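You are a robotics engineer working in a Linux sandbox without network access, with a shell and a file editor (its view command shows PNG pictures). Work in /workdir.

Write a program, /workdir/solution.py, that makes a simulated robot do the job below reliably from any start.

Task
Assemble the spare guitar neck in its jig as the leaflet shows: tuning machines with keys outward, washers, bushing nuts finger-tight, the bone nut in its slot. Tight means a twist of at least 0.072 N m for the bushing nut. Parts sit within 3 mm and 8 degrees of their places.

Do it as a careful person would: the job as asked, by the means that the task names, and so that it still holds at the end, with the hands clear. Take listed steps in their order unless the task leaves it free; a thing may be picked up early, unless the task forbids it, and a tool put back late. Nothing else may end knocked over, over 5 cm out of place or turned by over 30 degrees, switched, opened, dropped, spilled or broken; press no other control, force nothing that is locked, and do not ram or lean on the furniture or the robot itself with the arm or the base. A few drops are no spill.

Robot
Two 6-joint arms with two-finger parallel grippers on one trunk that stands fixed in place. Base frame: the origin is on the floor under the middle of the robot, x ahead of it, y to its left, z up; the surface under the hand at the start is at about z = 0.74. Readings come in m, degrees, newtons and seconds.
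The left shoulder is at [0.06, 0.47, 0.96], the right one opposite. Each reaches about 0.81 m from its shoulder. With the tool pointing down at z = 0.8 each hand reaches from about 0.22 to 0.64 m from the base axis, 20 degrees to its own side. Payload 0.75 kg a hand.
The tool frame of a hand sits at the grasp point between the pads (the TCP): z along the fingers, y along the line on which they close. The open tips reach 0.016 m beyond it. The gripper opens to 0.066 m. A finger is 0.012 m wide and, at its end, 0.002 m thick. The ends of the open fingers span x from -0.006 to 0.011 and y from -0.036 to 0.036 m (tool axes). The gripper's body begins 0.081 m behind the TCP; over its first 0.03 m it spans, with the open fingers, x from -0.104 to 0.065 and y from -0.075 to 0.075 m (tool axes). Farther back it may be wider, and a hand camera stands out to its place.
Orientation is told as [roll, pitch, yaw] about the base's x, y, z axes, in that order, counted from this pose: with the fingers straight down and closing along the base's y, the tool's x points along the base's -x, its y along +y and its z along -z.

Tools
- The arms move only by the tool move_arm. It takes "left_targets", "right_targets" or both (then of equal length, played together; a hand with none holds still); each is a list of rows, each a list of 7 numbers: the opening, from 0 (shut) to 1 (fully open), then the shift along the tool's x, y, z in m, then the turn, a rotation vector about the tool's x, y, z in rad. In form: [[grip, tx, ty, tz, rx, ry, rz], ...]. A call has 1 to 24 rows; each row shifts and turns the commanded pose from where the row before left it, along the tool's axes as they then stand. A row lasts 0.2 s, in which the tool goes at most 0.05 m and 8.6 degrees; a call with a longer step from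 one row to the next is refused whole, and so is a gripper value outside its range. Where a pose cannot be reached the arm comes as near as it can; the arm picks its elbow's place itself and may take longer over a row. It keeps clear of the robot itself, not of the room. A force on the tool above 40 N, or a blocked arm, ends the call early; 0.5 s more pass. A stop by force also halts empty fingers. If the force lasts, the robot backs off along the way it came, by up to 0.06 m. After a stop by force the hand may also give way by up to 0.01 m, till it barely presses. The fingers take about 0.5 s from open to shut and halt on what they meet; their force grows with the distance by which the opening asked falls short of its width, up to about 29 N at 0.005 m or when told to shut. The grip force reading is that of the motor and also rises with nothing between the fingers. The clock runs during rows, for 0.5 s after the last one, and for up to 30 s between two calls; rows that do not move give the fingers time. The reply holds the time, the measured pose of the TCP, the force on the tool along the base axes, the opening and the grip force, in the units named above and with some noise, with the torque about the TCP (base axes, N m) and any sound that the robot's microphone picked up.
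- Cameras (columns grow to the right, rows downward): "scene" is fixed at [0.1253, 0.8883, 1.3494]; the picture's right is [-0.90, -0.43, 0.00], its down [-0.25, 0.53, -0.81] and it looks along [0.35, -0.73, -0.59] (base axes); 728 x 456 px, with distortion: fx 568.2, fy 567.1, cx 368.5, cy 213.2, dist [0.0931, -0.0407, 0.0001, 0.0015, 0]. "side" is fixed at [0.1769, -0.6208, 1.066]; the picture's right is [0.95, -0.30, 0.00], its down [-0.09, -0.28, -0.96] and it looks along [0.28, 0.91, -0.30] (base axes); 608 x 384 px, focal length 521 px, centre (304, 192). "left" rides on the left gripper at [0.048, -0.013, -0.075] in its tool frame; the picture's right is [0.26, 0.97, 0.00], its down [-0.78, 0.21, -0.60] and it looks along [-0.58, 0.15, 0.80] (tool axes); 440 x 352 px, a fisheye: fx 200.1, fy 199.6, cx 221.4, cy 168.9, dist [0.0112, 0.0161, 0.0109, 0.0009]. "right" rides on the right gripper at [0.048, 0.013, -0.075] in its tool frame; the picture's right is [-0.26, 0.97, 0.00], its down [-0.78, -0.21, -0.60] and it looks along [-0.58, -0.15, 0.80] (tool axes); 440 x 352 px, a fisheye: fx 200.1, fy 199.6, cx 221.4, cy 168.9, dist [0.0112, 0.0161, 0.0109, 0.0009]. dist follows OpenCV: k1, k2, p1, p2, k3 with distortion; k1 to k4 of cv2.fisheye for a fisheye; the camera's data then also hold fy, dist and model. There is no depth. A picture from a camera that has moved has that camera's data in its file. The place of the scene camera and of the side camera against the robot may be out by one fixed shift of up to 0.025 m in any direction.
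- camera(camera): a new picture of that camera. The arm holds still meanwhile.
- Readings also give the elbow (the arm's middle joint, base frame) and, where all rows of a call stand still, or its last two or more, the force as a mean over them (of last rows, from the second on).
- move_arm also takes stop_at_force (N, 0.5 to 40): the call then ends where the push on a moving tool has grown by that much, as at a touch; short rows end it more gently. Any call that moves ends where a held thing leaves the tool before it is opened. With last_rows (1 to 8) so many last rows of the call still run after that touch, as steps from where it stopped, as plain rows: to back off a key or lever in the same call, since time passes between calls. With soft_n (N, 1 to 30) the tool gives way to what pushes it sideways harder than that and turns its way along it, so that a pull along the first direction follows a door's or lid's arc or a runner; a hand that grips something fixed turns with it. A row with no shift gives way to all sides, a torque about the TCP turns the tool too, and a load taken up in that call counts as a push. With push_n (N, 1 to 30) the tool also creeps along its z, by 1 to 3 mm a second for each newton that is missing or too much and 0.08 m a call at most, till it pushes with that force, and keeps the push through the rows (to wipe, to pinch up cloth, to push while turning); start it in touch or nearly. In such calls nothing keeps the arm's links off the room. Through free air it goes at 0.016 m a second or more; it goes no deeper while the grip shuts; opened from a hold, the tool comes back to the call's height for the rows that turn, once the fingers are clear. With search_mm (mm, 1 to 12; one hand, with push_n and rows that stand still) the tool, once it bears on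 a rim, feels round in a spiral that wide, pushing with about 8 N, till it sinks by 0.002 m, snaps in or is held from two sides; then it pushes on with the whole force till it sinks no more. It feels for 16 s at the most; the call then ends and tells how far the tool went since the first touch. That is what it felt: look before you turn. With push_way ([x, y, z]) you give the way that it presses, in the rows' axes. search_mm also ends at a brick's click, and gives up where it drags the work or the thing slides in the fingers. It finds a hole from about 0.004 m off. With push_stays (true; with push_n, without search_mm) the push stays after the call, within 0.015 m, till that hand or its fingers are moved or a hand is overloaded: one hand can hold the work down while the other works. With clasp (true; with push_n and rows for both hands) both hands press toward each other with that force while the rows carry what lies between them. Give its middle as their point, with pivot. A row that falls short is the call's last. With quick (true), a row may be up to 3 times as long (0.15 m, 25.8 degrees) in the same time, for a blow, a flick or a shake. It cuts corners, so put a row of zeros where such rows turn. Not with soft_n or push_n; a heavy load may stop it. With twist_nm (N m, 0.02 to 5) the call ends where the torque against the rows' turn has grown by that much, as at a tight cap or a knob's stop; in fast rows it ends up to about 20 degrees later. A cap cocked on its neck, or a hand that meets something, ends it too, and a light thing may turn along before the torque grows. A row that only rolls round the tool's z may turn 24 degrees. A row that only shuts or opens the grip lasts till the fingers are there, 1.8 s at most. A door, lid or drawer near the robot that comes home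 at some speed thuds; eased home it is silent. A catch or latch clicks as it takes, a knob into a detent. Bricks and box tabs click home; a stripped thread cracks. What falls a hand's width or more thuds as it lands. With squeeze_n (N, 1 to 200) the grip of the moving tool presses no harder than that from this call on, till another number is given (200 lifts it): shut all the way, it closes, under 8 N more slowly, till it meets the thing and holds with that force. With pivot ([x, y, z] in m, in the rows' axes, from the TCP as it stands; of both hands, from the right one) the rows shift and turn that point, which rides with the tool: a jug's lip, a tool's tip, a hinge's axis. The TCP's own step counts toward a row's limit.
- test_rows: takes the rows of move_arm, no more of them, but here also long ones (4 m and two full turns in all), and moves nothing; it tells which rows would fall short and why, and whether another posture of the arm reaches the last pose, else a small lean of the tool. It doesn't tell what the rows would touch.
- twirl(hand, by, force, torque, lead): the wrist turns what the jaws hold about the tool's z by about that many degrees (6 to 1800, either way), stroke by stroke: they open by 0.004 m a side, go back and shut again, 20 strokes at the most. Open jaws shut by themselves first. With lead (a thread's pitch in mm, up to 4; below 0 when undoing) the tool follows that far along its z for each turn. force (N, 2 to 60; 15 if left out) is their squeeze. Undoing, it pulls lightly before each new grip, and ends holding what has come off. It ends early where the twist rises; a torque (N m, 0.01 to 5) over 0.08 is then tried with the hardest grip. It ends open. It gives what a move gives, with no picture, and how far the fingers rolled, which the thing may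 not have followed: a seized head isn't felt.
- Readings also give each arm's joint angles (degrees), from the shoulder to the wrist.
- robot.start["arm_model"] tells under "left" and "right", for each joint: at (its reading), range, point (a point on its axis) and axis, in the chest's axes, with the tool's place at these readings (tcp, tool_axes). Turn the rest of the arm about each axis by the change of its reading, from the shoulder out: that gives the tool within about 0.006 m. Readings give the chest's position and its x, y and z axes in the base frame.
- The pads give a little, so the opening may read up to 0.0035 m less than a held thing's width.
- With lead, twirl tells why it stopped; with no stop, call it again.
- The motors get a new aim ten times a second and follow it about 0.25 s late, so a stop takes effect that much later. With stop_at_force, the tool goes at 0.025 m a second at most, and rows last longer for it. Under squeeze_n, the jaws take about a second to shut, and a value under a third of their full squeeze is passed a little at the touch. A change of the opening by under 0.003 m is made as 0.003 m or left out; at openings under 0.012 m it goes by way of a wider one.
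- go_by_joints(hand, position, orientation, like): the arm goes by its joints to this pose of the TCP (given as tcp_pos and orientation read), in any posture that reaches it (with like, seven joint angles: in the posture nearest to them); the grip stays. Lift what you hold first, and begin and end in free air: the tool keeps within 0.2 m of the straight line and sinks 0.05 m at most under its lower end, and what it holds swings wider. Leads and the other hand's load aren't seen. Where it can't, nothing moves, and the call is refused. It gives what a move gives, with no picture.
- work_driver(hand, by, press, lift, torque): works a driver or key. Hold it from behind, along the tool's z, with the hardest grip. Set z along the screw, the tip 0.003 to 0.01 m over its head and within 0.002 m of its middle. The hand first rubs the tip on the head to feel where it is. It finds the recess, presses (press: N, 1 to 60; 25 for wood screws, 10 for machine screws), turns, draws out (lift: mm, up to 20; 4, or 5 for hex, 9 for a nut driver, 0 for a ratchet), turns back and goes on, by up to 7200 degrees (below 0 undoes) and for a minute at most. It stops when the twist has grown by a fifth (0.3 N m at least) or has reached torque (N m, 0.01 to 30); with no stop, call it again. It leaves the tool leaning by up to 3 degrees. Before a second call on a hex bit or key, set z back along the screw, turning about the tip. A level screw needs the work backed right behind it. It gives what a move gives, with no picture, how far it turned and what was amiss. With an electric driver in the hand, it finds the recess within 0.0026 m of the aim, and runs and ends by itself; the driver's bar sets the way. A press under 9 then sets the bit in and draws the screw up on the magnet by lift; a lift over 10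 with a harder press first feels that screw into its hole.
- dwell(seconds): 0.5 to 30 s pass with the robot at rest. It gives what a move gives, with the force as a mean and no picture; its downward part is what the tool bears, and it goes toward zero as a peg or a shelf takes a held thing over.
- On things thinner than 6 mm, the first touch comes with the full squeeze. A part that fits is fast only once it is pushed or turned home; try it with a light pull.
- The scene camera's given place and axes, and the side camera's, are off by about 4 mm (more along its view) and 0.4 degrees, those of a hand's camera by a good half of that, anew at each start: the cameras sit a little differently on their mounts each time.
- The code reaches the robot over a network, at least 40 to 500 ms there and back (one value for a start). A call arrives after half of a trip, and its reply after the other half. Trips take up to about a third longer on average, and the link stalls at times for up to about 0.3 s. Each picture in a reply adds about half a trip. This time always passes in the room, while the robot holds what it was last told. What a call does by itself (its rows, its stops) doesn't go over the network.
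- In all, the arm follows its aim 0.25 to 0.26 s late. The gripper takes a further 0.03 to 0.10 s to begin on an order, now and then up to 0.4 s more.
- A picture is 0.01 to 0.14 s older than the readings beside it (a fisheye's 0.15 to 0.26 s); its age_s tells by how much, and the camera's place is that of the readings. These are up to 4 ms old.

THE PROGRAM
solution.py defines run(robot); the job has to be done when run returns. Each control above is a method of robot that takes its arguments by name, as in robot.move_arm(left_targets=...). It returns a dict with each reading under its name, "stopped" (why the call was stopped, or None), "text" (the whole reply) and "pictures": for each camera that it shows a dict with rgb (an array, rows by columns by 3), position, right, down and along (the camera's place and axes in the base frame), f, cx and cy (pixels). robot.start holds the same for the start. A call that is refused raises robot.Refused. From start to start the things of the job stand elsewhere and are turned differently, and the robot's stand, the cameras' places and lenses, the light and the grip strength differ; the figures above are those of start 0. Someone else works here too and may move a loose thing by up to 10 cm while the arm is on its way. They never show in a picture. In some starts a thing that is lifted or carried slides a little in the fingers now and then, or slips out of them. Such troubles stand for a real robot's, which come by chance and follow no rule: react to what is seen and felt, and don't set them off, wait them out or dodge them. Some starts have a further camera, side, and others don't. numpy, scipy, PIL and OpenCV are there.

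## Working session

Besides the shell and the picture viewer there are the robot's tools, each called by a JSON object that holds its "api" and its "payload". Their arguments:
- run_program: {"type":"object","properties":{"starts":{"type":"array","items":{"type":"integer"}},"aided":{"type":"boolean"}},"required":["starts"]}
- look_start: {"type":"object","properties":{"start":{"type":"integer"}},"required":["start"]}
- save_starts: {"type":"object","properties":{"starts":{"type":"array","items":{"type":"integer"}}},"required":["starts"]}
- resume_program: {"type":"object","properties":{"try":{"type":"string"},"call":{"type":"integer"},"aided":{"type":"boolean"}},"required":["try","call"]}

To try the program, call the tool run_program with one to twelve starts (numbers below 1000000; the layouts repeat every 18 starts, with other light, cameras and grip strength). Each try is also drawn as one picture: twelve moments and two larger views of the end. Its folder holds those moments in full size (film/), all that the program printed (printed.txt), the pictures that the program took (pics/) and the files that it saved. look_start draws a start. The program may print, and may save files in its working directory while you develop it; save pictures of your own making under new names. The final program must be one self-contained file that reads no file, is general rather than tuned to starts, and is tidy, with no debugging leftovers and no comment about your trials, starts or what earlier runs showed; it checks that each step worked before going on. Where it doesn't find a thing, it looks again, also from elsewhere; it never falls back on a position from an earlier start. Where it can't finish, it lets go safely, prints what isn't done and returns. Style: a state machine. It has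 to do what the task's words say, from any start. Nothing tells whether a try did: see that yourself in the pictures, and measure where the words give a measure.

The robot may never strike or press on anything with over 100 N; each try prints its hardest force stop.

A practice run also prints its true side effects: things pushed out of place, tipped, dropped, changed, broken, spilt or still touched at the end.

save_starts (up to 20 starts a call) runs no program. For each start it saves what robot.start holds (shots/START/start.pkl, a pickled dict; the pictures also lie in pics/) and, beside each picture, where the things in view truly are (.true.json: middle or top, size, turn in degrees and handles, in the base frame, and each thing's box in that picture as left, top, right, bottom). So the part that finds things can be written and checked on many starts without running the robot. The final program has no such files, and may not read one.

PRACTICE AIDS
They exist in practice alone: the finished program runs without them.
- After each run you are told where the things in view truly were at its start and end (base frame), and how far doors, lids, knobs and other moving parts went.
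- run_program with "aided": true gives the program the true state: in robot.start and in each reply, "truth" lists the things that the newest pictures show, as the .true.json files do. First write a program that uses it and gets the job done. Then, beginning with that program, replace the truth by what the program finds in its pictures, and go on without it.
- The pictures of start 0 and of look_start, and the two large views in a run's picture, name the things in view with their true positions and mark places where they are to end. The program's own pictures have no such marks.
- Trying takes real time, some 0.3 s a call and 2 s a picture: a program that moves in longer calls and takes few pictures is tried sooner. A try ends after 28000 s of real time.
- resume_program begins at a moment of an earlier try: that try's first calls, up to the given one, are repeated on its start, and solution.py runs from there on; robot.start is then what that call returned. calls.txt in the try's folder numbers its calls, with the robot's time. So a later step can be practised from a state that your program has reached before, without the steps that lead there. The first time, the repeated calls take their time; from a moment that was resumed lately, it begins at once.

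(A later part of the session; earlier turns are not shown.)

```bash
cd /workdir; cat src/a_geometry.py src/b_kit.py
```

```text
"""Assemble the spare guitar neck in its jig.

Lengths are in millimetres and poses are 4 x 4 matrices. The world frame is the jig's: its origin lies on the
table under the middle of the pocket plate, y points to the heel's cradle and z up.
"""
import copy
import functools
import itertools

import cv2
import numpy as np
from scipy.optimize import linear_sum_assignment
from scipy.spatial.transform import Rotation

X, Y, Z = np.eye(3)


class Trouble(Exception):
    """A step did not work out; it may be tried again."""


class Stopped(Trouble):
    """The robot ended a move early."""


class Missing(Trouble):
    """No part of the kind that comes next is known."""


# ---------------------------------------------------------------- poses

def shift(x=0.0, y=0.0, z=0.0):
    pose = np.eye(4)
    pose[:3, 3] = x, y, z
    return pose


def turn(axis, degrees):
    pose = np.eye(4)
    pose[:3, :3] = cv2.Rodrigues(np.radians(degrees) * np.asarray(axis, float))[0]
    return pose


def inverse(pose):
    result = np.eye(4)
    result[:3, :3] = pose[:3, :3].T
    result[:3, 3] = -pose[:3, 3] @ pose[:3, :3]
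    return result


def carry(pose, points):
    return np.asarray(points, float) @ pose[:3, :3].T + pose[:3, 3]


def nudge(pose, step):
    """Shift a pose and turn it about its own origin; the six numbers are along the outer axes."""
    result = pose.copy()
    result[:3, :3] = cv2.Rodrigues(np.asarray(step[3:], float))[0] @ pose[:3, :3]
    result[:3, 3] += step[:3]
    return result


def step_between(start, end):
    """The step with which nudge takes start to end."""
    return np.r_[end[:3, 3] - start[:3, 3], Rotation.from_matrix(end[:3, :3] @ start[:3, :3].T).as_rotvec()]


def heading(pose):
    return np.degrees(np.arctan2(pose[1, 0], pose[0, 0]))


def tilt_of(pose):
    return np.degrees(np.arccos(np.clip(pose[2, 2], -1, 1)))


def wrap(degrees, period=360.0):
    return (degrees + period / 2) % period - period / 2


def upright(x, y, z, yaw=0.0):
    return shift(x, y, z) @ turn(Z, yaw)


def pointing(yaw, lean):
    """A tool that points down and, by lean degrees, toward yaw. The fingers close across that way."""
    return turn(Z, yaw) @ turn(Y, 180 - lean)


def norm(vectors):
    return np.sqrt(np.einsum('...i,...i', vectors, vectors))


# ---------------------------------------------------------------- pictures

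def sample(image, pixels, interpolation):
    flat = np.asarray(pixels, np.float32).reshape(-1, 2)
    padded = np.resize(flat, (-(-len(flat) // 512), 512, 2))
    values = cv2.remap(image, padded, None, interpolation, borderMode=cv2.BORDER_REPLICATE)
    return values.reshape(-1, 3)[:len(flat)].reshape(np.shape(pixels)[:-1] + (3,))


class Picture:
    """One picture with its lens and the pose of its camera."""

    def __init__(self, data):
        self.image = np.asarray(data['rgb'], np.float32)
        self.focal = np.array([data['f'], data.get('fy', data['f'])])
        self.centre = np.array([data['cx'], data['cy']]) - 0.5
        self.fisheye = data.get('model') == 'fisheye'
        self.distortion = [float(term) for term in data.get('dist', [0] * 5)]
        self.pose = shift(*1000 * np.array(data['position']))
        self.pose[:3, :3] = Rotation.from_matrix(np.array([data['right'], data['down'], data['along']]).T).as_matrix()
        rows, columns = np.indices(self.image.shape[:2])
        self.clear = np.hypot(columns - self.centre[0], rows - self.centre[1]) < (
            1.11 * self.focal[0] if self.fisheye else np.inf)
        self.gain = self._gain()

    @property
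    def eye(self):
        return self.pose[:3, 3]

    def _gain(self):
        """Logarithm of the exposure and colour cast, read off the pale table."""
        pixels = self.image[::3, ::3].reshape(-1, 3)
        logs = np.log(pixels + 8)
        warmth, light = logs[:, 0] - logs[:, 2], logs.mean(1)
        pale = (light > np.percentile(light, 60)) & (warmth > -0.1) & (warmth < 0.42) & (pixels.max(1) < 250)
        if pale.sum() < 100:
            return np.zeros(3)
        pale &= (warmth >= np.percentile(warmth[pale], 30)) & (light >= np.percentile(light[pale], 30))
        return np.median(logs[pale], 0) - COLOURS['table']

    def _bend(self, angle):
        k, square = self.distortion, angle * angle
        return 1 + square * (k[0] + square * (k[1] + square * (k[2] + square * k[3])))

    def _pixels(self, x, y, z):
        if self.fisheye:
            radius = np.sqrt(x * x + y * y) + 1e-9
            angle = np.arctan2(radius, z)
            scale = angle * self._bend(angle) / radius
        else:
            x, y = (np.clip(value / np.maximum(z, 1e-6), -1, 1) for value in (x, y))
            scale = 1 + (x * x + y * y) * (self.distortion[0] + (x * x + y * y) * self.distortion[1])
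        return np.stack([value * scale * float(focal) + float(centre)
                         for value, focal, centre in zip((x, y), self.focal, self.centre)], -1)

    def project(self, points, pose=None):
        return self._pixels(*np.moveaxis(carry(inverse(self.pose if pose is None else pose), points), -1, 0))

    def project_all(self, poses, points):
        """Pixels of a thing's points for each of many poses."""
        rows = np.float32(inverse(self.pose)[:3] @ poses).transpose(1, 0, 2)
        return self._pixels(*(rows[..., :3] @ np.float32(points.T) + rows[..., 3:]))

    def rays(self, pixels):
        """Directions of sight through pixels of a hand's camera."""
        flat = (np.asarray(pixels, float) - self.centre) / self.focal
        radius = norm(flat) + 1e-9
        angle = radius
        for _ in range(5):
            angle = radius / self._bend(np.minimum(angle, 1.5))
        local = np.concatenate([flat * (np.sin(angle) / radius)[..., None], np.cos(angle)[..., None]], -1)
        return local @ self.pose[:3, :3].T

    def on_level(self, pixels, height):
        rays = self.rays(pixels)
        return self.eye + rays * ((height - self.eye[2]) / rays[..., 2:])

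    def read(self, pixels):
        """Colours at pixels, in an array of their shape."""
        return np.maximum(sample(self.image, pixels, cv2.INTER_CUBIC), 0)

    @functools.lru_cache(6)
    def _tensor(self):
        logs = cv2.GaussianBlur(np.log(self.image + 30), (0, 0), 0.6)
        logs = cv2.resize(logs, None, fx=2, fy=2, interpolation=cv2.INTER_CUBIC)
        right, down = (cv2.Sobel(logs, -1, *order, scale=0.25) for order in ((1, 0), (0, 1)))
        return np.stack([(right * right).mean(2), (right * down).mean(2), (down * down).mean(2)], -1)

    def clutter(self):
        """How strongly edges run in all directions near each pixel, as they do on a small part."""
        tensor = cv2.GaussianBlur(cv2.resize(self._tensor(), None, fx=0.5, fy=0.5, interpolation=cv2.INTER_AREA), (0, 0), 3)
        right, both, down = tensor.transpose(2, 0, 1)
        return np.sqrt(np.maximum((right + down) / 2 - np.hypot((right - down) / 2, both), 0))

    def view_of(self, points):
        """How well the picture shows these points: the nearer and the steeper, the better."""
        rays = self.eye - points
        return self.shows(self.project(points)) * (rays[..., 2] / norm(rays)) ** 6 * (200 / norm(rays)) ** 2

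    def edges(self, pixels):
        """Products of the slopes of brightness at pixels: right by right, right by down and down by down."""
        return sample(self._tensor(), 2 * pixels + 0.5, cv2.INTER_LINEAR)

    def balance(self, colours):
        """Logarithms of colours, freed from exposure and cast."""
        return np.log(colours + 8) - self.gain

    def shows(self, pixels, border=3):
        height, width = self.clear.shape
        columns, rows = np.rint(pixels[..., 0]).astype(int), np.rint(pixels[..., 1]).astype(int)
        inside = (columns >= border) & (columns < width - border) & (rows >= border) & (rows < height - border)
        return inside & self.clear[np.clip(rows, 0, height - 1), np.clip(columns, 0, width - 1)]

    def gradient(self, points, normals, pose=None):
        """How far the image of each point goes along its normal for a step of one mm along x, y and z."""
        pixels = self.project(points, pose)
        return np.stack([((self.project(points + 0.01 * axis, pose) - pixels) * normals).sum(-1) * 100
                         for axis in (X, Y, Z)], -1)


def colour_distance(logs, expected):
    """Squared distance of balanced colours, which forgives shade more than hue."""
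    difference = logs - expected
    shade = difference.mean(-1)
    return ((difference - shade[..., None]) ** 2).sum(-1) / 0.16 ** 2 + (shade / 0.55) ** 2


def summit(values, index):
    """Where, between the samples, the peak near index lies in each row of values."""
    rows = np.arange(len(index))
    before, peak, after = values[rows, index - 1], values[rows, index], values[rows, index + 1]
    return index + np.clip(0.5 * (before - after) / np.minimum(before - 2 * peak + after, -1e-6), -1, 1)


# ---------------------------------------------------------------- the kit's shapes

COLOURS = {name: np.log(np.array(rgb) + 8.0) for name, rgb in dict(
    table=(215, 205, 180), jig=(135, 90, 60), board=(180, 120, 65), plate=(58, 84, 138), maple=(238, 192, 118),
    rosewood=(78, 52, 46), felt=(36, 92, 52), plank=(125, 85, 45)).items()}

POSTS = [(x, y) for x in (23.0, -23.0) for y in (40.0, 0.0, -40.0)]
PLATE_TOP, POCKET_FLOOR, POCKET_HALF = 22.0, 19.4, 10.3
BOARD_TOP, PEG_SHOULDER, PEDESTAL = 7.7, 16.0, 15.3
REST_TOP = 22.0
HEAD_THICKNESS = 12.8
NECK_SEATED = shift(z=31.0)
SLOT, SLOT_FLOOR, LIP_TOP, FRETBOARD_TOP = (95.0, 100.3), 18.0, 21.2, 23.5


def pocket_pose(post):
    return upright(*post, POCKET_FLOOR, 0 if post[0] > 0 else 180)


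def rectangle(x0, x1, y0, y1):
    return np.array([[x0, y0], [x1, y0], [x1, y1], [x0, y1]], float)


def circle(radius, count=12):
    angles = np.arange(count) * 2 * np.pi / count
    return radius * np.c_[np.cos(angles), np.sin(angles)]


class Prism:
    """An upright convex prism; a pit is one that is cut into the top of its host."""

    def __init__(self, outline, bottom, top, material=None, edges='', host=None):
        self.outline, self.bottom, self.top = np.asarray(outline, float), bottom, top
        self.material, self.host = material, host
        sides = np.roll(self.outline, -1, 0) - self.outline
        walls = np.c_[sides[:, 1], -sides[:, 0], np.zeros(len(sides))] / norm(sides)[:, None]
        self.normals = np.r_[[Z, -Z], walls]
        self.levels = np.r_[top, -bottom, (walls[:, :2] * self.outline).sum(1)]
        self.upper, self.lower = (np.c_[self.outline, np.full(len(sides), level)] for level in (top, bottom))
        pairs = {'t': (self.upper, np.roll(self.upper, -1, 0)), 'b': (self.lower, np.roll(self.lower, -1, 0)),
                 'v': (self.lower, self.upper)}
        self.edges = [edge for kind in edges for edge in zip(*pairs[kind])]

    def crossing(self, eye, rays):
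        """Distances at which each ray (a column) enters behind each face (a row), and those at which it leaves."""
        slope = self.normals @ rays.T + 1e-12
        distance = (self.levels - self.normals @ eye)[:, None] / slope
        return np.where(slope < 0, distance, -np.inf), np.where(slope >= 0, distance, np.inf)

    def distance(self, points):
        """How far these points lie outside, taken face by face."""
        return (self.normals @ points.T - self.levels[:, None]).max(0)


class Body:
    """A rigid thing made of prisms, with points strewn along the edges by which it is tracked.

    Its details are not tracked: they are obstacles and, if their material is named, surfaces that parts may lie on.
    """

    def __init__(self, prisms, details=(), screws=()):
        self.prisms, self.screws, self.pose = prisms, screws, np.eye(4)
        self.solids = [prism for prism in prisms if prism.host is None] + list(details)
        self.corners = np.concatenate([np.r_[prism.lower, prism.upper] for prism in self.solids])
        self.lows = np.array([prism.lower.min(0) for prism in self.solids])
        self.highs = np.array([prism.upper.max(0) for prism in self.solids])
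        self.radius = norm(self.corners).max()
        points, ways = [np.zeros((0, 3))], [np.zeros((0, 3))]
        for start, end in (edge for prism in prisms for edge in prism.edges):
            count = int(np.ceil(norm(end - start)))
            points.append(start + (end - start) * (np.arange(count)[:, None] + 0.5) / count)
            ways.append(np.tile((end - start) / count, (count, 1)))
        self.points, self.ways = np.concatenate(points), np.concatenate(ways)


def make_jig():
    plate = Prism(rectangle(-40, 40, -62, 62), 10, PLATE_TOP, 'plate', 'tbv')
    pocket = rectangle(-POCKET_HALF, POCKET_HALF, -POCKET_HALF, POCKET_HALF)
    return Body([Prism(rectangle(-42, 42, -79.8, 582.2), 0, 10, 'jig', 'tbv'), plate,
                 Prism(rectangle(-40, 40, 511, 560.5), 10, 29.4, 'felt', 'tbv'),
                 Prism(rectangle(-40, -32.7, 511, 560.5), 29.4, 42.6, 'jig', 'tbv'),
                 Prism(rectangle(32.7, 40, 511, 560.5), 29.4, 42.6, 'jig', 'tbv')]
                + [Prism(pocket + post, POCKET_FLOOR, PLATE_TOP, 'plate', 'tb', plate) for post in POSTS],
                [Prism(rectangle(-41, 41, -79, 581), 10, 12, 'jig'), Prism(rectangle(-39, 39, 512, 560), 29, 31, 'felt')],
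                [(x, y) for x in (-33, 33) for y in (90.2, 430.5)])


def make_board():
    """The parts board with its brass pins, its stepped pegs and the bone nut's pedestal."""
    rows = np.arange(-75, 106, 36)
    return Body([Prism(rectangle(-40, 40, -145, 145), 0, BOARD_TOP, 'board', 'tbv')],
                [Prism(circle(radius, 8) + (x, y), BOARD_TOP, top) for y in rows
                 for x, radius, top in ((-20, 2.3, 16), (20, 5.5, PEG_SHOULDER), (20, 3.3, 21))]
                + [Prism(rectangle(-9, 9, -118, -108), BOARD_TOP, 15)], [(0, -138.2), (0, 138.2)])


def make_neck():
    """The neck's origin lies under the headstock, in the middle of its six holes."""
    half = [(25.5, -83.4), (38.2, -66.2), (38.8, -15), (37.3, 57.8), (21.8, 89.8)]
    head = Prism([(0, -90.2)] + half + [(-x, y) for x, y in half[::-1]], 0, HEAD_THICKNESS, 'maple', 'tb')
    fretboard = [(21, SLOT[1]), (27.7, 570.7), (-27.7, 570.7), (-21, SLOT[1])]
    shaft = [(21, 89.8)] + fretboard[1:3] + [(-21, 89.8)]
    return Body([head, Prism(fretboard, SLOT_FLOOR, FRETBOARD_TOP, 'rosewood', 't'), Prism(shaft, 6, SLOT_FLOOR, 'maple'),
                 Prism(rectangle(-21, 21, 91.5, SLOT[0]), SLOT_FLOOR, LIP_TOP, 'rosewood')])


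def make_rest():
    return Body([Prism(rectangle(-33, 33, 60, 87), 0, REST_TOP, 'felt'),
                 Prism(rectangle(-33, 33, 510, 540), 0, REST_TOP, 'felt'),
                 Prism(rectangle(-21, 21, 85, 515), 0, 6, 'plank')])


def clearance(points, room, bodies, floor=-np.inf):
    """How much more room than they need the points have, up to 10 mm, from what of the bodies rises above a floor."""
    least, middle, margin = 10.0, points.mean(0), 10 + np.max(room)
    radius = norm(points - middle).max() + margin
    for body in bodies:
        if norm(body.pose[:3, 3] - middle) < radius + body.radius:
            local, up = carry(inverse(body.pose), points), body.pose[2]
            near = ((body.highs > local.min(0) - margin) & (body.lows < local.max(0) + margin)).all(1)
            near &= np.maximum(body.lows * up[:3], body.highs * up[:3]).sum(1) + up[3] > floor
            for prism in itertools.compress(body.solids, near):
                least = min(least, (prism.distance(local) - room).min())
    return least


def trace(bodies, eye, rays):
    """Number of the face that each ray meets (0 for the table), its colour and its distance."""
    distance = np.where(rays[:, 2] < -1e-3, eye[2] / np.maximum(-rays[:, 2], 1e-3), np.inf)
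    face, colour = np.zeros(len(rays), int), np.tile(COLOURS['table'], (len(rays), 1))
    numbers = {}
    for body in bodies:
        local_eye, local_rays = carry(inverse(body.pose), eye), rays @ body.pose[:3, :3]
        for prism in body.prisms:
            numbers[prism] = number = 32 * (len(numbers) + 1)
            if prism.host is None:
                entries, exits = prism.crossing(local_eye, local_rays)
                near = entries.max(0)
                met = (near < exits.min(0)) & (near > 0) & (near < distance)
                entry = entries[:, met].argmax(0)
                distance[met], face[met] = near[met], number + entry
                colour[met] = COLOURS[prism.material] - 0.45 * (entry[:, None] > 0)
            else:
                over = np.flatnonzero(face == numbers[prism.host])
                entries, exits = prism.crossing(local_eye, local_rays[over])
                met = (entries.max(0) < exits.min(0)) & (entries.argmax(0) == 0)
                way_out = exits[:, met].argmin(0)
                face[over[met]] = number + way_out
                colour[over[met]] = COLOURS[prism.material] - 0.2 - 0.6 * (way_out[:, None] > 1)
    return face, colour, distance


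def visible_edges(picture, bodies, spacing=5.0, room=3.0):
    """Points on the bodies' edges that the picture should show well, with the colours on either side."""
    points = np.concatenate([carry(body.pose, body.points) for body in bodies])
    ways = np.concatenate([body.ways @ body.pose[:3, :3].T for body in bodies])
    owner = np.concatenate([np.full(len(body.points), index) for index, body in enumerate(bodies)])
    pixels = picture.project(points)
    along = picture.project(points + ways) - pixels
    length = norm(along) + 1e-9
    chosen = np.diff(np.floor(np.cumsum(np.minimum(length, spacing)) / spacing), prepend=-1) > 0
    chosen &= picture.shows(pixels, 5)
    points, owner, pixels = points[chosen], owner[chosen], pixels[chosen]
    normals = along[chosen, ::-1] / length[chosen, None] * [-1, 1]
    across = np.array([-room, -room / 2, -0.15, 0.15, room / 2, room])
    rays = picture.rays(pixels[:, None] + across[:, None] * normals[:, None]).reshape(-1, 3)
    face, colour, distance = trace(bodies, picture.eye, rays)
    face, colour, distance = face.reshape(-1, 6), colour.reshape(-1, 6, 3), distance.reshape(-1, 6)
    good = (face[:, :3] == face[:, 2:3]).all(1) & (face[:, 3:] == face[:, 3:4]).all(1) & (face[:, 2] != face[:, 3])
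    good &= np.abs(colour[:, 1] - colour[:, 4]).max(1) > 0.1
    good &= np.abs(distance[:, 2:4].min(1) - norm(points - picture.eye)) < 5
    return points[good], owner[good], pixels[good], normals[good], colour[good, 1], colour[good, 4]


def match_edges(picture, pixels, normals, before, after, reach):
    """How far along its normal each edge is found, and how much that is to be trusted."""
    across = np.arange(-reach - 3, reach + 3.01, 0.5)
    line = pixels[:, None] + across[:, None] * normals[:, None]
    sideways = 1.5 * (normals[:, ::-1] * [1, -1])[:, None]
    profile = (picture.read(line - sideways) + picture.read(line) + picture.read(line + sideways)) / 3
    logs = picture.balance(profile)

    def mean(values, offsets):
        return sum(values[:, 6 + offset:len(across) - 6 + offset] for offset in offsets) / len(offsets)

    first, second = mean(logs, (-5, -4, -3)), mean(logs, (3, 4, 5))
    likeness = np.exp(-0.25 * (colour_distance(first, before[:, None]) + colour_distance(second, after[:, None])))
    change = (after - before)[:, None]
    likeness *= np.clip(((second - first) * change).sum(2) / (change ** 2).sum(2) / 0.6, 0, 1)
    way = np.exp(after) - np.exp(before)
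    slope = ((mean(profile, (1, 2)) - mean(profile, (-2, -1))) * (way / norm(way)[:, None])[:, None]).sum(2)
    inner, places = slope[:, 1:-1], across[7:-7]
    peaks = (inner > slope[:, :-2]) & (inner >= slope[:, 2:]) & (inner > 4)
    score = peaks * likeness[:, 1:-1] * np.sqrt(np.maximum(inner, 0)) * np.exp(-0.5 * (places / (0.8 * reach)) ** 2)
    best, rows = score.argmax(1) + 1, np.arange(len(pixels))
    trust = np.minimum(1, 2 * likeness[rows, best]) * np.clip(slope[rows, best] / 25, 0.1, 1)
    trust *= (score.max(1) > 0) & (likeness[rows, best] > 0.12)
    return across[6] + 0.5 * summit(slope, best), trust


def align(picture, bodies, covariance):
    """Move the camera and the bodies, whose steps have this covariance, till their edges lie on the picture's.

    Returns the steps, the information that the picture gave on them and the share of each body's edges that fit.
    """
    starts = [picture.pose] + [body.pose for body in bodies]
    prior = np.linalg.inv(covariance + 1e-12 * np.eye(len(covariance)))
    steps, reach, rounds = np.zeros(len(prior)), None, 0
    while rounds < 2:
        points, owner, pixels, normals, before, after = visible_edges(picture, bodies)
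        if len(points) < 12:
            return steps, 0 * prior, [(0, 0)] * len(bodies)
        slope = picture.gradient(points, normals)
        jacobian = np.hstack([-slope, -np.cross(points - picture.eye, slope)]
                             + [np.c_[slope, np.cross(points - body.pose[:3, 3], slope)] * (owner == index)[:, None]
                                for index, body in enumerate(bodies)])
        spread = np.percentile(np.sqrt(((jacobian @ covariance) * jacobian).sum(1)), 90)
        reach = np.clip(round(3 * spread), 3, 30) if reach is None else max(round(0.6 * reach), 3)
        rounds += reach == 3
        found, trust = match_edges(picture, pixels, normals, before, after, reach)
        change = np.zeros(len(prior))
        for scale in np.geomspace(reach, max(0.5, reach / 6), 8):
            weights = trust / (1 + ((found - jacobian @ change) / scale) ** 2) ** 2 / scale ** 2
            information = jacobian.T @ (jacobian * weights[:, None])
            change = np.linalg.solve(information + prior, jacobian.T @ (weights * found) - prior @ steps)
        steps = steps + change
        for index, thing in enumerate([picture] + bodies):
            thing.pose = nudge(starts[index], steps[6 * index:6 * index + 6])
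    fits = (trust > 0) & (np.abs(found - jacobian @ change) < 0.8)
    return steps, information, [(fits[owner == index].sum(), (owner == index).sum()) for index in range(len(bodies))]


def likeness_map(pictures, points, material):
    """How much the pictures show a material's colour at these points."""
    sums, weights = 0.3 * 0.02, 0.02
    for picture in pictures:
        pixels = picture.project(points)
        weight = picture.view_of(points) if picture.fisheye else picture.shows(pixels)
        sums = sums + weight * np.exp(-0.25 * colour_distance(picture.balance(picture.read(pixels)), COLOURS[material]))
        weights = weights + weight
    return (sums / weights).astype(np.float32)


def table_grid(area, cell):
    return np.stack(np.meshgrid(np.arange(area[0], area[1], cell), np.arange(area[2], area[3], cell), [0.0],
                                indexing='ij'), -1)[:, :, 0]


def search_body(pictures, body, level, area, yaws, taken=(), cell=4.0):
    """Slide and turn the colours of a body's top faces over the pictures, past the places that other bodies take.

    Returns the score and the pose of the best place.
    """
    grid = table_grid(area, cell)
    solids = sorted((prism for prism in body.prisms if prism.host is None and prism.edges), key=lambda prism: prism.top)
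    free = surface(grid, taken) == 0
    layers = [likeness_map(pictures, grid, 'table')]
    layers += [likeness_map(pictures, grid + (level + prism.top) * Z, prism.material) * free for prism in solids]
    corners = np.concatenate([prism.upper for prism in solids])
    middle = (corners.min(0) + corners.max(0)) / 2 * [1, 1, 0]

    def best_place(yaw):
        pose = turn(Z, yaw) @ shift(*-middle)
        half = np.ceil(np.abs(carry(pose, corners)[:, :2]).max(0) / cell).astype(int) + 4
        labels = np.zeros(2 * half + 1, np.uint8)
        for index, prism in enumerate(solids):
            outline = np.rint(16 * (carry(pose, prism.upper)[:, :2] / cell + half)[:, ::-1]).astype(np.int32)
            cv2.fillConvexPoly(labels, outline, index + 1, shift=4)
        masks = [(labels == 0) & (cv2.dilate(labels, np.ones((7, 7))) > 0)]
        masks += [labels == index + 1 for index in range(len(solids))]
        shares, score = np.sqrt([mask.sum() for mask in masks]), 1.0
        for layer, mask, share in zip(layers, masks, shares):
            mean = cv2.filter2D(layer, -1, mask.astype(np.float32) / max(share ** 2, 1), borderType=cv2.BORDER_CONSTANT)
            score = score * (np.maximum(mean, 0) + 0.02) ** (share / shares.sum())
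        return float(score.max()), shift(*grid[np.unravel_index(score.argmax(), score.shape)] + level * Z) @ pose

    rough = max(map(best_place, yaws), key=lambda entry: entry[0])
    return max(map(best_place, heading(rough[1]) + np.arange(-3, 3.1, 0.5)), key=lambda entry: entry[0])


def surface(points, bodies):
    """Height of the bodies' tops, or of the table, under these points."""
    heights = np.zeros(np.shape(points)[:-1])
    for body in bodies:
        local = carry(inverse(body.pose), points)
        for prism in body.solids:
            if prism.material:
                inside = (local @ prism.normals[2:].T - prism.levels[2:]).max(-1) < 0
                heights = np.maximum(heights, inside * (body.pose[2, 3] + prism.top))
    return heights
```

```bash
cd /workdir; cat src/c_hand.py src/d_arm.py
```

```text
# ---------------------------------------------------------------- the arms' and hands' build

SIDES, TABLE_HEIGHT = {'left': -1, 'right': 1}, 740.0
UPPER_ARM, FOREARM, HAND_LENGTH = np.array([60.0, 0.0, 300.0]), 300.0, 199.5
JOINT_RANGE = np.radians([(-170, 170), (-100, 68), (20, 155), (-80, 80), (17, 118), (-164, 164)])
FULL_OPENING = 66.0
TIP_Z, TIP_X = 15.8, (-1.5, 8.3)
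TIP, TIP_CORNERS = np.array([np.mean(TIP_X), 0.0, TIP_Z]), [(x, 0.0, TIP_Z) for x in TIP_X]
HAND_CORNERS = np.array([(-104, 0, -81), (65, 0, -81), (0, -75, -81), (0, 75, -81), (0, 0, 0)], float)
DOWN = pointing(0, 0)


def shoulder(side):
    return np.array([60.0, -470.0 * SIDES[side], 960.0])


def links(side, joints):
    """Poses of the six links in the base frame, each with its origin on its joint's axis."""
    angles = np.degrees(joints)
    frames = [shift(*shoulder(side)) @ turn(Z, angles[0])]
    for offset, axis, angle in zip((0 * Z, UPPER_ARM, FOREARM * Z, 0 * Z, 0 * Z), (Y, Y, Z, Y, Z), angles[1:]):
        frames.append(frames[-1] @ shift(*offset) @ turn(axis, angle))
    return frames


def forward(side, joints):
    return links(side, joints)[-1] @ shift(z=HAND_LENGTH)


def backward(side, pose):
    """Joint angles for a tool pose in the base frame, with the arm stretched out where it is too far."""
    wrist = pose[:3, 3] - HAND_LENGTH * pose[:3, 2] - shoulder(side)
    upper, crook = norm(UPPER_ARM), np.arctan2(UPPER_ARM[0], UPPER_ARM[2])
    bend = np.arccos(np.clip((wrist @ wrist - upper ** 2 - FOREARM ** 2) / (2 * upper * FOREARM), -1, 1))
    swing = np.arctan2(wrist[1], wrist[0])
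    lift = np.arctan2(norm(wrist[:2]), wrist[2]) - np.arctan2(FOREARM * np.sin(bend), upper + FOREARM * np.cos(bend))
    rest = (turn(Z, np.degrees(swing)) @ turn(Y, np.degrees(lift + bend)))[:3, :3].T @ pose[:3, :3]
    return np.array([swing, lift - crook, bend + crook, np.arctan2(rest[1, 2], rest[0, 2]),
                     np.arccos(np.clip(rest[2, 2], -1, 1)), np.arctan2(rest[2, 1], -rest[2, 0])])


def weight_torques(side, joints, load):
    """What the arm's own weight and a load in kg put on each joint, in N m."""
    frames = links(side, joints)
    masses = [(1, 0.8, 0.65 * UPPER_ARM), (2, 0.75, 0.55 * FOREARM * Z), (5, 0.9, np.array([-10.0, 0, 80])),
              (5, load, HAND_LENGTH * Z)]
    torques = np.zeros(6)
    for link, mass, centre in masses:
        place = carry(frames[link], centre)
        for joint in range(1, link + 1):
            lever, axis = place - frames[joint][:3, 3], frames[joint][:3, 2 if joint in (3, 5) else 1]
            torques[joint] += 9.81e-3 * mass * (lever[0] * axis[1] - lever[1] * axis[0])
    return torques


def finger_point(sign, opening, depth, front, outer):
    """A point on one of a finger's four long edges, depth behind its tip, in tool axes."""
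    depth = np.asarray(depth, float)
    x = TIP_X[1] + 0.197 * depth if front else TIP_X[0] - 0.36 * depth
    y = opening / 2 + (2 + 0.44 * depth if outer else 0.1 * depth)
    return np.stack([x, sign * y, TIP_Z - depth], -1)


def finger_outline(opening):
    """Points along the fingers' outline as the hand's own camera sees it, and directions that keep the finger on the right."""
    points, ways = [], []
    share = np.linspace(0.12, 0.88, 12)[:, None]
    for sign in (-1, 1):
        for start, end in ((finger_point(sign, opening, 0, True, False), finger_point(sign, opening, 0, False, False)),
                           finger_point(sign, opening, (0, 45), False, False),
                           finger_point(sign, opening, (22, 0), True, True)):
            points.append(start + (end - start) * share)
            ways.append(np.tile(sign * (start - end) / norm(end - start), (len(share), 1)))
    return np.concatenate(points), np.concatenate(ways)


def hide_fingers(picture, tool, opening):
    """Mark the part of a hand's picture that its own fingers cover."""
    covered = np.zeros(picture.clear.shape, np.uint8)
    for sign in (-1, 1):
        wedge = np.concatenate([finger_point(sign, opening, np.linspace(0, 100, 12), front, outer)
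                                for front in (True, False) for outer in (True, False)])
        knuckle = [(x, sign * (opening / 2 + y), z) for x, z in ((20, -32), (24, -40), (24, -90)) for y in (4, 18, 30)]
        for points in (wedge[wedge[:, 2] > -35], wedge[wedge[:, 2] < -25], knuckle):
            pixels = np.rint(picture.project(carry(tool, points))).astype(np.int32)
            cv2.fillConvexPoly(covered, cv2.convexHull(pixels), 1)
    picture.clear &= cv2.dilate(covered, np.ones((5, 5))) == 0


@functools.lru_cache(64)
def hand_points(side, opening):
    """Points on the outside of the hand, in tool axes, and the room that each needs."""
    depths = np.r_[0:16:2, 16:100:5]
    points = [finger_point(sign, opening, depths, front, outer) * share
              + finger_point(sign, opening, depths, not front, outer) * (1 - share)
              for sign in (-1, 1) for outer in (True, False) for front, share in ((True, 1), (True, 0.5), (False, 1))]
    lens = 13 * SIDES[side]
    for x, y, z in (((20, 30), (-opening / 2 - 32, opening / 2 + 32), (-60, -30)), ((-25, 25), (-75, 75), (-125, -81)),
                    ((-104, -55), (-24, 24), (-125, -81)), ((33, 65), (lens - 17, lens + 17), (-105, -70))):
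        ticks = [np.linspace(low, high, int((high - low) / 9) + 2) for low, high in (x, y, z)]
        box = np.stack(np.meshgrid(*ticks), -1).reshape(-1, 3)
        points.append(box[((box == box.min(0)) | (box == box.max(0))).any(1)])
    points = np.concatenate(points)
    return points, np.clip((TIP_Z - points[:, 2]) / 12, 0, 6)


# ---------------------------------------------------------------- where the hands truly are

class Calibration:
    """Kalman filter for the errors of both arms and for the poses of the things that are tracked.

    Each arm has offsets and sag at its joints, a shifted base, a shifted camera and a small local error, which
    fades as the arm goes away from where it last took a picture.
    """

    OFFSET, SAG, BASE, MOUNT, LOCAL = (slice(6 * index, 6 * index + 6) for index in range(5))
    SPREAD = np.r_[np.radians([0.4, 0.7, 0.7, 1.2, 2.5, 3.5]), np.radians([1e-3, 0.05, 0.1, 0.5, 0.5, 0.5]),
                   6, 3, 3, np.radians([0.3, 0.3, 0.3]), 2.5, 2.5, 2.5, np.radians([0.25, 0.25, 0.25]),
                   0.35, 0.35, 0.35, np.radians([0.09, 0.09, 0.09])]

    def __init__(self, start, bodies):
        self.bodies, self.base = bodies, shift(z=-TABLE_HEIGHT)
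        self.errors = {side: np.zeros(30) for side in SIDES}
        self.rows = {'left': slice(0, 30), 'right': slice(30, 60)}
        self.last_look = {side: np.zeros(6) for side in SIDES}
        self.loads = {side: 0.0 for side in SIDES}
        self.mounts = {side: inverse(read_pose(start, side)) @ Picture(start['pictures'][side]).pose for side in SIDES}
        self.covariance = np.diag(np.r_[self.SPREAD, self.SPREAD, np.zeros(6 * len(bodies))] ** 2)

    def set_origin(self, origin):
        """Make a pose that is roughly known in the base frame the origin of the world."""
        self.base = inverse(origin)
        for axis, spread in ((0, 30), (1, 30), (2, 5), (5, np.radians(5))):
            common = np.zeros(len(self.covariance))
            for side in SIDES:
                step = spread * np.eye(6)[axis]
                common[self.rows[side]][self.BASE] = step + np.r_[np.cross(step[3:], self._root(side)[:3, 3]), 0, 0, 0]
            self.covariance += np.outer(common, common)

    def loosen(self, body, spread):
        """Forget what was learnt of a body's pose; it is now known to this spread in mm and degrees."""
        rows = 60 + 6 * self.bodies.index(body) + np.arange(6)
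        self.covariance[rows], self.covariance[:, rows] = 0, 0
        self.covariance[rows, rows] = np.r_[spread[:3], np.radians(spread[3:])] ** 2

    def shoulder(self, side):
        return self._root(side)[:3, 3] + self.errors[side][self.BASE][:3]

    def _root(self, side):
        return self.base @ shift(*shoulder(side))

    def _stand(self, side, errors):
        return nudge(self._root(side), errors[self.BASE]) @ shift(*-shoulder(side))

    def to_base(self, side):
        return inverse(self._stand(side, self.errors[side]))

    def torques(self, side, joints):
        return weight_torques(side, joints, self.loads[side])

    def _fading(self, side, joints):
        return np.exp(-norm(joints - self.last_look[side]) / 0.6)

    def tool(self, side, joints, errors=None, torques=None):
        """True pose of the tool when the joints read thus."""
        errors = self.errors[side] if errors is None else errors
        torques = self.torques(side, joints) if torques is None else torques
        true_joints = joints + errors[self.OFFSET] + errors[self.SAG] * torques
        return nudge(self._stand(side, errors) @ forward(side, true_joints),
                     errors[self.LOCAL] * self._fading(side, joints))

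    def joints(self, side, pose, exact=True):
        """What the joints read when the tool truly has this pose."""
        errors, to_base = self.errors[side], self.to_base(side)
        joints = backward(side, to_base @ pose) - errors[self.OFFSET]
        if exact:
            sag = errors[self.SAG] * self.torques(side, joints)
            local = errors[self.LOCAL] * self._fading(side, joints - sag)
            joints = backward(side, to_base @ nudge(pose, -local)) - errors[self.OFFSET] - sag
        return joints

    def mount(self, side, errors=None):
        return nudge(self.mounts[side], (self.errors[side] if errors is None else errors)[self.MOUNT])

    def camera(self, side, joints, errors=None, torques=None):
        return self.tool(side, joints, errors, torques) @ self.mount(side, errors)

    def _camera_jacobian(self, side, joints):
        torques = self.torques(side, joints)
        now = self.camera(side, joints, None, torques)
        jacobian = np.zeros((6, len(self.covariance)))
        for index, step in enumerate(np.diag(1e-3 * self.SPREAD)):
            moved = self.camera(side, joints, self.errors[side] + step, torques)
            jacobian[:, self.rows[side].start + index] = step_between(now, moved) / step[index]
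        return jacobian

    def _correct(self, change):
        for side in SIDES:
            self.errors[side] = self.errors[side] + change[self.rows[side]]

    def _sharpen(self, jacobian, information):
        across = self.covariance @ jacobian.T
        gain = np.linalg.solve(np.eye(len(jacobian)) + information @ jacobian @ across, information)
        self.covariance = self.covariance - across @ gain @ across.T
        self.covariance = (self.covariance + self.covariance.T) / 2

    def _arrive(self, side, joints):
        """Let the local error fade on the way to a new picture."""
        rows = np.arange(len(self.covariance))[self.rows[side]][self.LOCAL]
        fading = 0.97 * self._fading(side, joints)
        self.errors[side][self.LOCAL] *= fading
        self.covariance[rows] *= fading
        self.covariance[:, rows] *= fading
        self.covariance[rows, rows] += (1 - fading ** 2) * self.SPREAD[self.LOCAL] ** 2
        self.last_look[side] = joints

    def absorb_points(self, picture, points, pixels, spread):
        """Learn from points of the world that a hand's picture shows at these pixels."""
        side, joints = picture.side, picture.joints
        self._arrive(side, joints)
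        camera = self._camera_jacobian(side, joints)
        picture.pose = self.camera(side, joints)
        slopes = np.concatenate([picture.gradient(points, axis) for axis in np.eye(2)])
        levers = np.tile(points - picture.eye, (2, 1))
        jacobian = -np.c_[slopes, np.cross(levers, slopes)] @ camera
        self._sharpen(jacobian, np.eye(len(jacobian)) / spread ** 2)
        self._correct(self.covariance @ jacobian.T @ (pixels - picture.project(points)).T.ravel() / spread ** 2)
        picture.pose = self.camera(side, joints)

    def absorb_edges(self, picture, bodies):
        """Learn from the edges of these bodies in a hand's picture. Returns how many fit and were due, by body."""
        side, joints = picture.side, picture.joints
        self._arrive(side, joints)
        identity = np.eye(len(self.covariance))
        jacobian = np.concatenate([self._camera_jacobian(side, joints)]
                                  + [identity[60 + 6 * self.bodies.index(body):][:6] for body in bodies])
        covariance = jacobian @ self.covariance @ jacobian.T + 1e-12 * np.eye(len(jacobian))
        picture.pose, starts = self.camera(side, joints), [body.pose for body in bodies]
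        steps, information, fits = align(picture, bodies, covariance)
        fitting, due = np.sum(fits, 0)
        if fitting < max(25, 0.35 * due):
            for body, start in zip(bodies, starts):
                body.pose = start
            picture.pose = self.camera(side, joints)
            return {}
        gain = self.covariance @ jacobian.T @ np.linalg.inv(covariance)
        self._correct(gain @ steps)
        for _ in range(2):
            self._correct(gain[:, :6] @ step_between(self.camera(side, joints), picture.pose))
        self._sharpen(jacobian, information / 4)
        return dict(zip(bodies, fits))

    def absorb_fingers(self, side, views):
        """Learn how the camera sits against the fingers from pictures of them."""
        mount, prior = self.mount(side), np.diag(self.SPREAD[self.MOUNT] ** -2.0)
        steps = np.zeros(6)
        for reach in (12, 8, 5, 3, 2, 2):
            pose, rows, found = nudge(mount, steps), [], []
            for picture in views:
                points, ways = finger_outline(picture.opening)
                pixels = picture.project(points, pose)
                along = picture.project(points + 0.1 * ways, pose) - pixels
                normals = along[:, ::-1] * [-1, 1] / norm(along)[:, None]
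                across = np.arange(-reach - 1, reach + 1.01, 0.25)
                light = picture.read(pixels[:, None] + across[:, None] * normals[:, None]).mean(2)
                slope = (light[:, :-6] - light[:, 6:]) * (light[:, 6:] < 110)
                best = slope[:, 1:-1].argmax(1) + 1
                sharp = slope.max(1) > 30
                gradient = picture.gradient(points, normals, pose)
                rows.append(-np.c_[gradient, np.cross(points - pose[:3, 3], gradient)][sharp])
                found.append((across[3] + 0.25 * summit(slope, best))[sharp])
            rows, found, change = np.concatenate(rows), np.concatenate(found), np.zeros(6)
            for scale in np.geomspace(reach, reach / 5, 6):
                weights = 1 / (1 + ((found - rows @ change) / scale) ** 2) ** 2 / scale ** 2
                information = rows.T @ (rows * weights[:, None])
                change = np.linalg.solve(information + prior, rows.T @ (weights * found) - prior @ steps)
            steps = steps + change
        if (np.abs(found - rows @ change) < 0.5).sum() < 25 * len(views):
< truncated lines 281-322 >
...    if moved[joint]:
                covariance = self.covariance[joint] + np.diag(np.radians([0.02, 0, 0.01, 0]) ** 2)
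                gain = covariance @ features / (features @ covariance @ features + np.radians(0.08) ** 2)
                self.terms[joint] += gain * surprise[joint]
                self.covariance[joint] = covariance - np.outer(gain, features @ covariance)


class Arm:
    """One arm, moved by the true pose of its tool in the world.

    While it has a load, held is that load's pose in the hand and width what the fingers read when they took it.
    """

    SLACK = np.radians([0.02, 0.02, 0.04, 0.12, 0.1, 0.2])
    RAMP = np.radians([0.3, 0.3, 0.5, 0.6, 0.6, 1.0])

    def __init__(self, robot, side, calibration):
        self.robot, self.side, self.calibration = robot, side, calibration
        self.friction, self.ways = Friction(), np.zeros(6)
        self.command, self.grip = read_pose(robot.start, side), 1.0
        self.load, self.held, self.width, self.calls = None, np.eye(4), 0.0, 0
        self._note(robot.start)

    def _note(self, reply):
        self.reply = reply
        self.aimed = self.joints = backward(self.side, read_pose(reply, self.side))
        self.opening = 1000 * reply[self.side + '_gripper_width']

    @property
    def pose(self):
        return self.calibration.tool(self.side, self.joints)

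    @property
    def load_pose(self):
        return self.pose @ self.held

    def reads(self, widths):
        return widths[0] < self.opening < widths[1]

    def seize(self, load, held):
        self.load, self.held, self.width = load, held, self.opening

    def holds(self):
        return self.load is not None and abs(self.opening - self.width) < 2.5

    def reaches(self, pose):
        if self.stretch(pose) > LONGEST_REACH:
            return False
        corners = carry(self.calibration.to_base(self.side) @ pose, HAND_CORNERS) - shoulder(self.side)
        in_stand = (corners @ (1, 0, 0.6) < 43) & (corners[:, 2] < -92)
        if in_stand.any() or norm(corners[:, :2]).min() < SHORTEST_REACH:
            return False
        joints = self.calibration.joints(self.side, pose, exact=False)
        return bool((joints > JOINT_RANGE[:, 0]).all() and (joints < JOINT_RANGE[:, 1]).all())

    def stretch(self, pose):
        """Distance from the shoulder to the wrist."""
        return norm(pose[:3, 3] - HAND_LENGTH * pose[:3, 2] - self.calibration.shoulder(self.side))

    def bearing(self, point):
        """Direction from the shoulder to a point, seen from above."""
        way = np.asarray(point)[:2] - self.calibration.shoulder(self.side)[:2]
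        return np.degrees(np.arctan2(way[1], way[0]))

    def least_lean(self, poses_for):
        """The smallest lean of the tool with which it reaches all the poses that poses_for gives for that lean."""
        return next((lean for lean in range(0, 46, 2) if all(map(self.reaches, poses_for(lean)))), np.inf)

    def within_reach(self, pose):
        """The pose, drawn toward the shoulder as far as the arm's length asks."""
        excess = max(self.stretch(pose) - LONGEST_REACH, 0.0)
        way = pose[:3, 3] - HAND_LENGTH * pose[:3, 2] - self.calibration.shoulder(self.side)
        return shift(*-1.05 * excess * way[:2] / norm(way[:2])) @ pose

    def rows_to(self, commands, opening=None):
        """Rows that take the command through these joint angles, split where a step is too long."""
        self.grip = self.grip if opening is None else opening / FULL_OPENING
        rows = []
        for joints in commands:
            start, whole = self.command, step_between(self.command, forward(self.side, joints))
            count = int(max(norm(whole[:3]) / ROW_SHIFT, norm(whole[3:]) / ROW_TURN)) + 1
            for index in range(1, count + 1):
                pose = nudge(start, whole * index / count)
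                step = step_between(np.eye(4), inverse(self.command) @ pose)
                rows.append([self.grip, *map(float, step[:3] / 1000), *map(float, step[3:])])
                self.command = pose
        return rows

    def still(self, count):
        return [[self.grip, 0.0, 0.0, 0.0, 0.0, 0.0, 0.0]] * count

    def send(self, rows, **options):
        for first in range(0, len(rows), 24):
            self.calls += 1
            try:
                self._note(self.robot.move_arm(**{self.side + '_targets': rows[first:first + 24]}, **options))
            except self.robot.Refused:
                self.stay()
                raise
            if self.reply['stopped']:
                reason = self.reply['stopped']
                self.stay()
                raise Stopped(reason)

    def stay(self):
        """Command the arm to remain where it is, without pressing on anything."""
        self.ways = np.zeros(6)
        lag = self.friction.lag(self.calibration.torques(self.side, self.joints), self.ways)
        try:
            self.anchor(forward(self.side, self.joints - lag))
        except self.robot.Refused:
            self.command = read_pose(self.reply, self.side)

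    def anchor(self, command):
        """Give the robot the command in absolute terms, so that both sides agree on it."""
        angles = Rotation.from_matrix(command[:3, :3] @ DOWN[:3, :3].T).as_euler('xyz', degrees=True)
        self._note(self.robot.go_by_joints(hand=self.side, position=[float(value) for value in command[:3, 3] / 1000],
                                           orientation=[float(angle) for angle in angles],
                                           like=self.reply[self.side + '_joint angles']))
        self.command, self.calls = command, 0

    def commands_for(self, path, onward=False):
        """Commands under which the joints, with their sag and friction, read as on this path.

        On an onward move, joints that keep their direction also keep the lag that they have.
        """
        held, commands = self.aimed, []
        rest = held - backward(self.side, self.command) - self.friction.lag(self.calibration.torques(self.side, held), self.ways)
        for joints in path:
            change = joints - held
            steady = (change * self.ways > 0) & (onward | (rest == 0))
            moving = steady | (np.abs(change) > self.SLACK)
            self.ways = np.where(moving, np.sign(change), self.ways)
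            held, rest = np.where(moving, joints, held), np.where(moving & ~steady, 0.0, rest)
            commands.append(held - self.friction.lag(self.calibration.torques(self.side, held), self.ways) - rest)
        return commands

    def follow(self, path, opening=None, free=True, pause=1, lead=0, **options):
        """Take the joints along a path, lead rows after the fingers. A move through free air teaches the friction."""
        before, rows = self.joints, self.rows_to(self.commands_for(path), opening)
        self.send(self.still(lead) + rows + self.still(pause), **options)
        if free:
            self._learn(before)
        else:
            self.aimed = path[-1]

    def _learn(self, before):
        self.friction.learn(self.calibration.torques(self.side, self.joints), self.ways,
                            self.joints - backward(self.side, self.command),
                            (self.joints - before) * self.ways > 3 * self.SLACK)

    def line(self, start, end, pace=30.0):
        """Joint angles along a straight line between two poses, pace mm apart at the most."""
        step = step_between(start, end)
        count = int(max(norm(step[:3]) / pace, norm(step[3:]) / np.radians(pace / 4.5))) + 1
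        return [self.calibration.joints(self.side, self.within_reach(nudge(start, step * index / count)))
                for index in range(1, count + 1)]

    def eased(self, path):
        """The path with a slow end, which makes the joints come to rest alike each time."""
        change = path[-1] - (path[-2] if len(path) > 1 else self.aimed)
        ramp = np.clip(change, -self.RAMP, self.RAMP)
        return path[:-1] + [path[-1] - ramp * share for share in (1, 2 / 3, 1 / 3, 0)]

    def slide(self, pose, opening=None, pace=30.0):
        self.follow(self.eased(self.line(self.calibration.tool(self.side, self.aimed), pose, pace)), opening)

    def work(self, poses, opening=None, pace=4.0, **options):
        """Aim the tool along poses while it touches something; the soft joints press by what it falls short."""
        starts = [self.calibration.tool(self.side, self.aimed)] + poses[:-1]
        path = [joints for start, end in zip(starts, poses) for joints in self.line(start, end, pace)]
        self.follow(path, opening, False, **options)

    def sink(self, pose, pace=2.0):
        """Go on slowly, straight down from a landing."""
        path = self.line(shift(z=(self.pose - pose)[2, 3]) @ pose, pose, pace)
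        self.send(self.rows_to(self.commands_for(path, onward=True)) + self.still(1))

    def standoff(self, pose, height=APPROACH, point=TIP):
        """A pose above this one, turned about a point of the tool so that every joint has to move on the way down.

        Joints that have just moved some way come to rest most alike.
        """
        centre = carry(pose, point)
        axis = carry(turn(Z, self.bearing(centre)), (1, -1, 1))
        return shift(*centre + height * Z) @ turn(axis, 0.2 * height) @ shift(*-centre) @ pose

    def glide(self, pose, free=True):
        """A short move, which the robot makes in one smooth sweep."""
        before, commands = self.joints, self.commands_for([self.calibration.joints(self.side, pose)])
        try:
            self.anchor(forward(self.side, commands[0]))
            self.send(self.still(1))
        except self.robot.Refused:
            self.send(self.rows_to(commands) + self.still(1))
        if free:
            self._learn(before)

    def approach(self, pose, point=TIP):
        """Come to rest just above a pose, with every joint already on its way there."""
        if self.stretch(pose) > LONGEST_REACH + 6:
            raise Trouble(f'the {self.side} arm does not reach that far')
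        first = self.standoff(pose, APPROACH, point)
        if norm(step_between(self.pose, first) * [1, 1, 1, 200, 200, 200]) > 5:
            self.glide(first)
        self.glide(self.standoff(pose, APPROACH / 2, point))

    def land(self, pose, tolerance=0.7, press=0.0, tries=4):
        """Come down on a pose from above, anew till the readings put the fingertips within tolerance.

        With press, the tool aims that much deeper, so as to be sure to touch what lies there.
        """
        aim = shift(z=-press) @ pose
        for attempt in range(tries):
            self.approach(aim)
            self.glide(aim, free=False)
            miss = carry(self.pose, TIP) - carry(pose, TIP)
            if norm([miss[0], miss[1], 0.5 * (miss[2] - np.clip(miss[2], -press, 0))]) < tolerance * (1 + attempt / 4):
                break
            aim = shift(*-0.4 * np.clip(miss, -2, 2) * [1, 1, not press and miss[2] < 2]) @ aim
        return miss

    def bulk(self, pose):
        """Points on the outside of the hand and its load."""
        points = hand_points(self.side, round(self.opening))[0]
        return carry(pose, points if self.load is None else np.r_[points, carry(self.held, self.load.corners)])

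    def aloft(self, pose):
        """The pose, raised till the hand and its load pass over everything on the table."""
        return self.within_reach(shift(z=max(SAFE_HEIGHT - self.bulk(pose)[:, 2].min(), 0.0)) @ pose)

    def sweep(self, start, end, pace):
        """Poses through which the tool passes when each joint turns evenly from one pose to another."""
        first, last = (self.calibration.joints(self.side, pose) for pose in (start, end))
        count = int(max(norm(end[:3, 3] - start[:3, 3]) / pace, np.abs(last - first).max() / np.radians(pace / 5))) + 1
        return [self.calibration.tool(self.side, joints) for joints in np.linspace(first, last, count + 1)]

    def pass_through(self, poses, heights, goal, opening, pace):
        """Go straight up or down to the first height, over these poses at their heights, and straight on to a goal."""
        if self.calls > 12 and abs(heights[0] - self.pose[2, 3]) < 1:
            self.anchor(self.command)
        poses = [self.within_reach(shift(z=height - pose[2, 3]) @ pose) for pose, height in zip(poses, heights)]
        path = self.line(self.pose, poses[0], pace) if abs(heights[0] - self.pose[2, 3]) > 1 else []
        path += [self.calibration.joints(self.side, pose) for pose in poses[1:]]
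        if abs(heights[-1] - goal[2, 3]) > 1:
            path += self.line(poses[-1], goal, 0.6 * pace)
        self.follow(self.eased(path), opening)

    def travel(self, goal, opening=None, pace=36.0):
        """Go up, across at a safe height and down to a pose."""
        start, end = self.aloft(self.pose), self.aloft(goal)
        poses = self.sweep(start, end, pace)
        heights = np.maximum([self.aloft(pose)[2, 3] for pose in poses], np.linspace(start[2, 3], end[2, 3], len(poses)))
        self.pass_through(poses, heights, goal, opening, pace)

    def bear(self, mass):
        """From now on the hand carries this mass in kg."""
        self.calibration.loads[self.side] = mass
        self.ways = np.zeros(6)

    def gazing(self, point, distance, yaw, lean):
        """The pose of a leaning tool from which its camera sees a point between the fingers."""
        tool = pointing(yaw, lean)
        return shift(*point - carry(tool, self.calibration.mount(self.side)[:3, 3] + distance * GAZE)) @ tool

    def vantage(self, point, distance, yaw):
        """A pose from which the camera sees a point as steeply and as near that yaw as it can."""
        turned = wrap(self.bearing(point) - yaw)
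        for _, share, lean in sorted((abs(lean + 8) + 0.4 * abs(share * turned), share, lean)
                                     for share in (0, 0.5, 1) for lean in range(-24, 49, 4)):
            pose = self.gazing(point, distance, yaw + share * turned, lean)
            if self.reaches(pose) and self.aloft(pose)[2, 3] < pose[2, 3] + 15:
                return self.aloft(pose)
        return None

    def watch(self, point, distance, yaw, opening=FULL_OPENING):
        """Take the camera to see a point; tells whether it could."""
        pose = self.vantage(np.asarray(point, float), distance, yaw)
        if pose is not None:
            self.travel(pose, opening)
        return pose is not None

    def set_opening(self, opening, **options):
        self.grip = opening / FULL_OPENING
        self.send(self.still(3), **options)

    def picture(self):
        picture = Picture(self.robot.camera(camera=self.side)['pictures'][self.side])
        picture.side, picture.joints, picture.opening = self.side, self.joints, self.opening
        picture.pose = self.calibration.camera(self.side, self.joints)
        hide_fingers(picture, self.pose, self.opening)
        return picture
```

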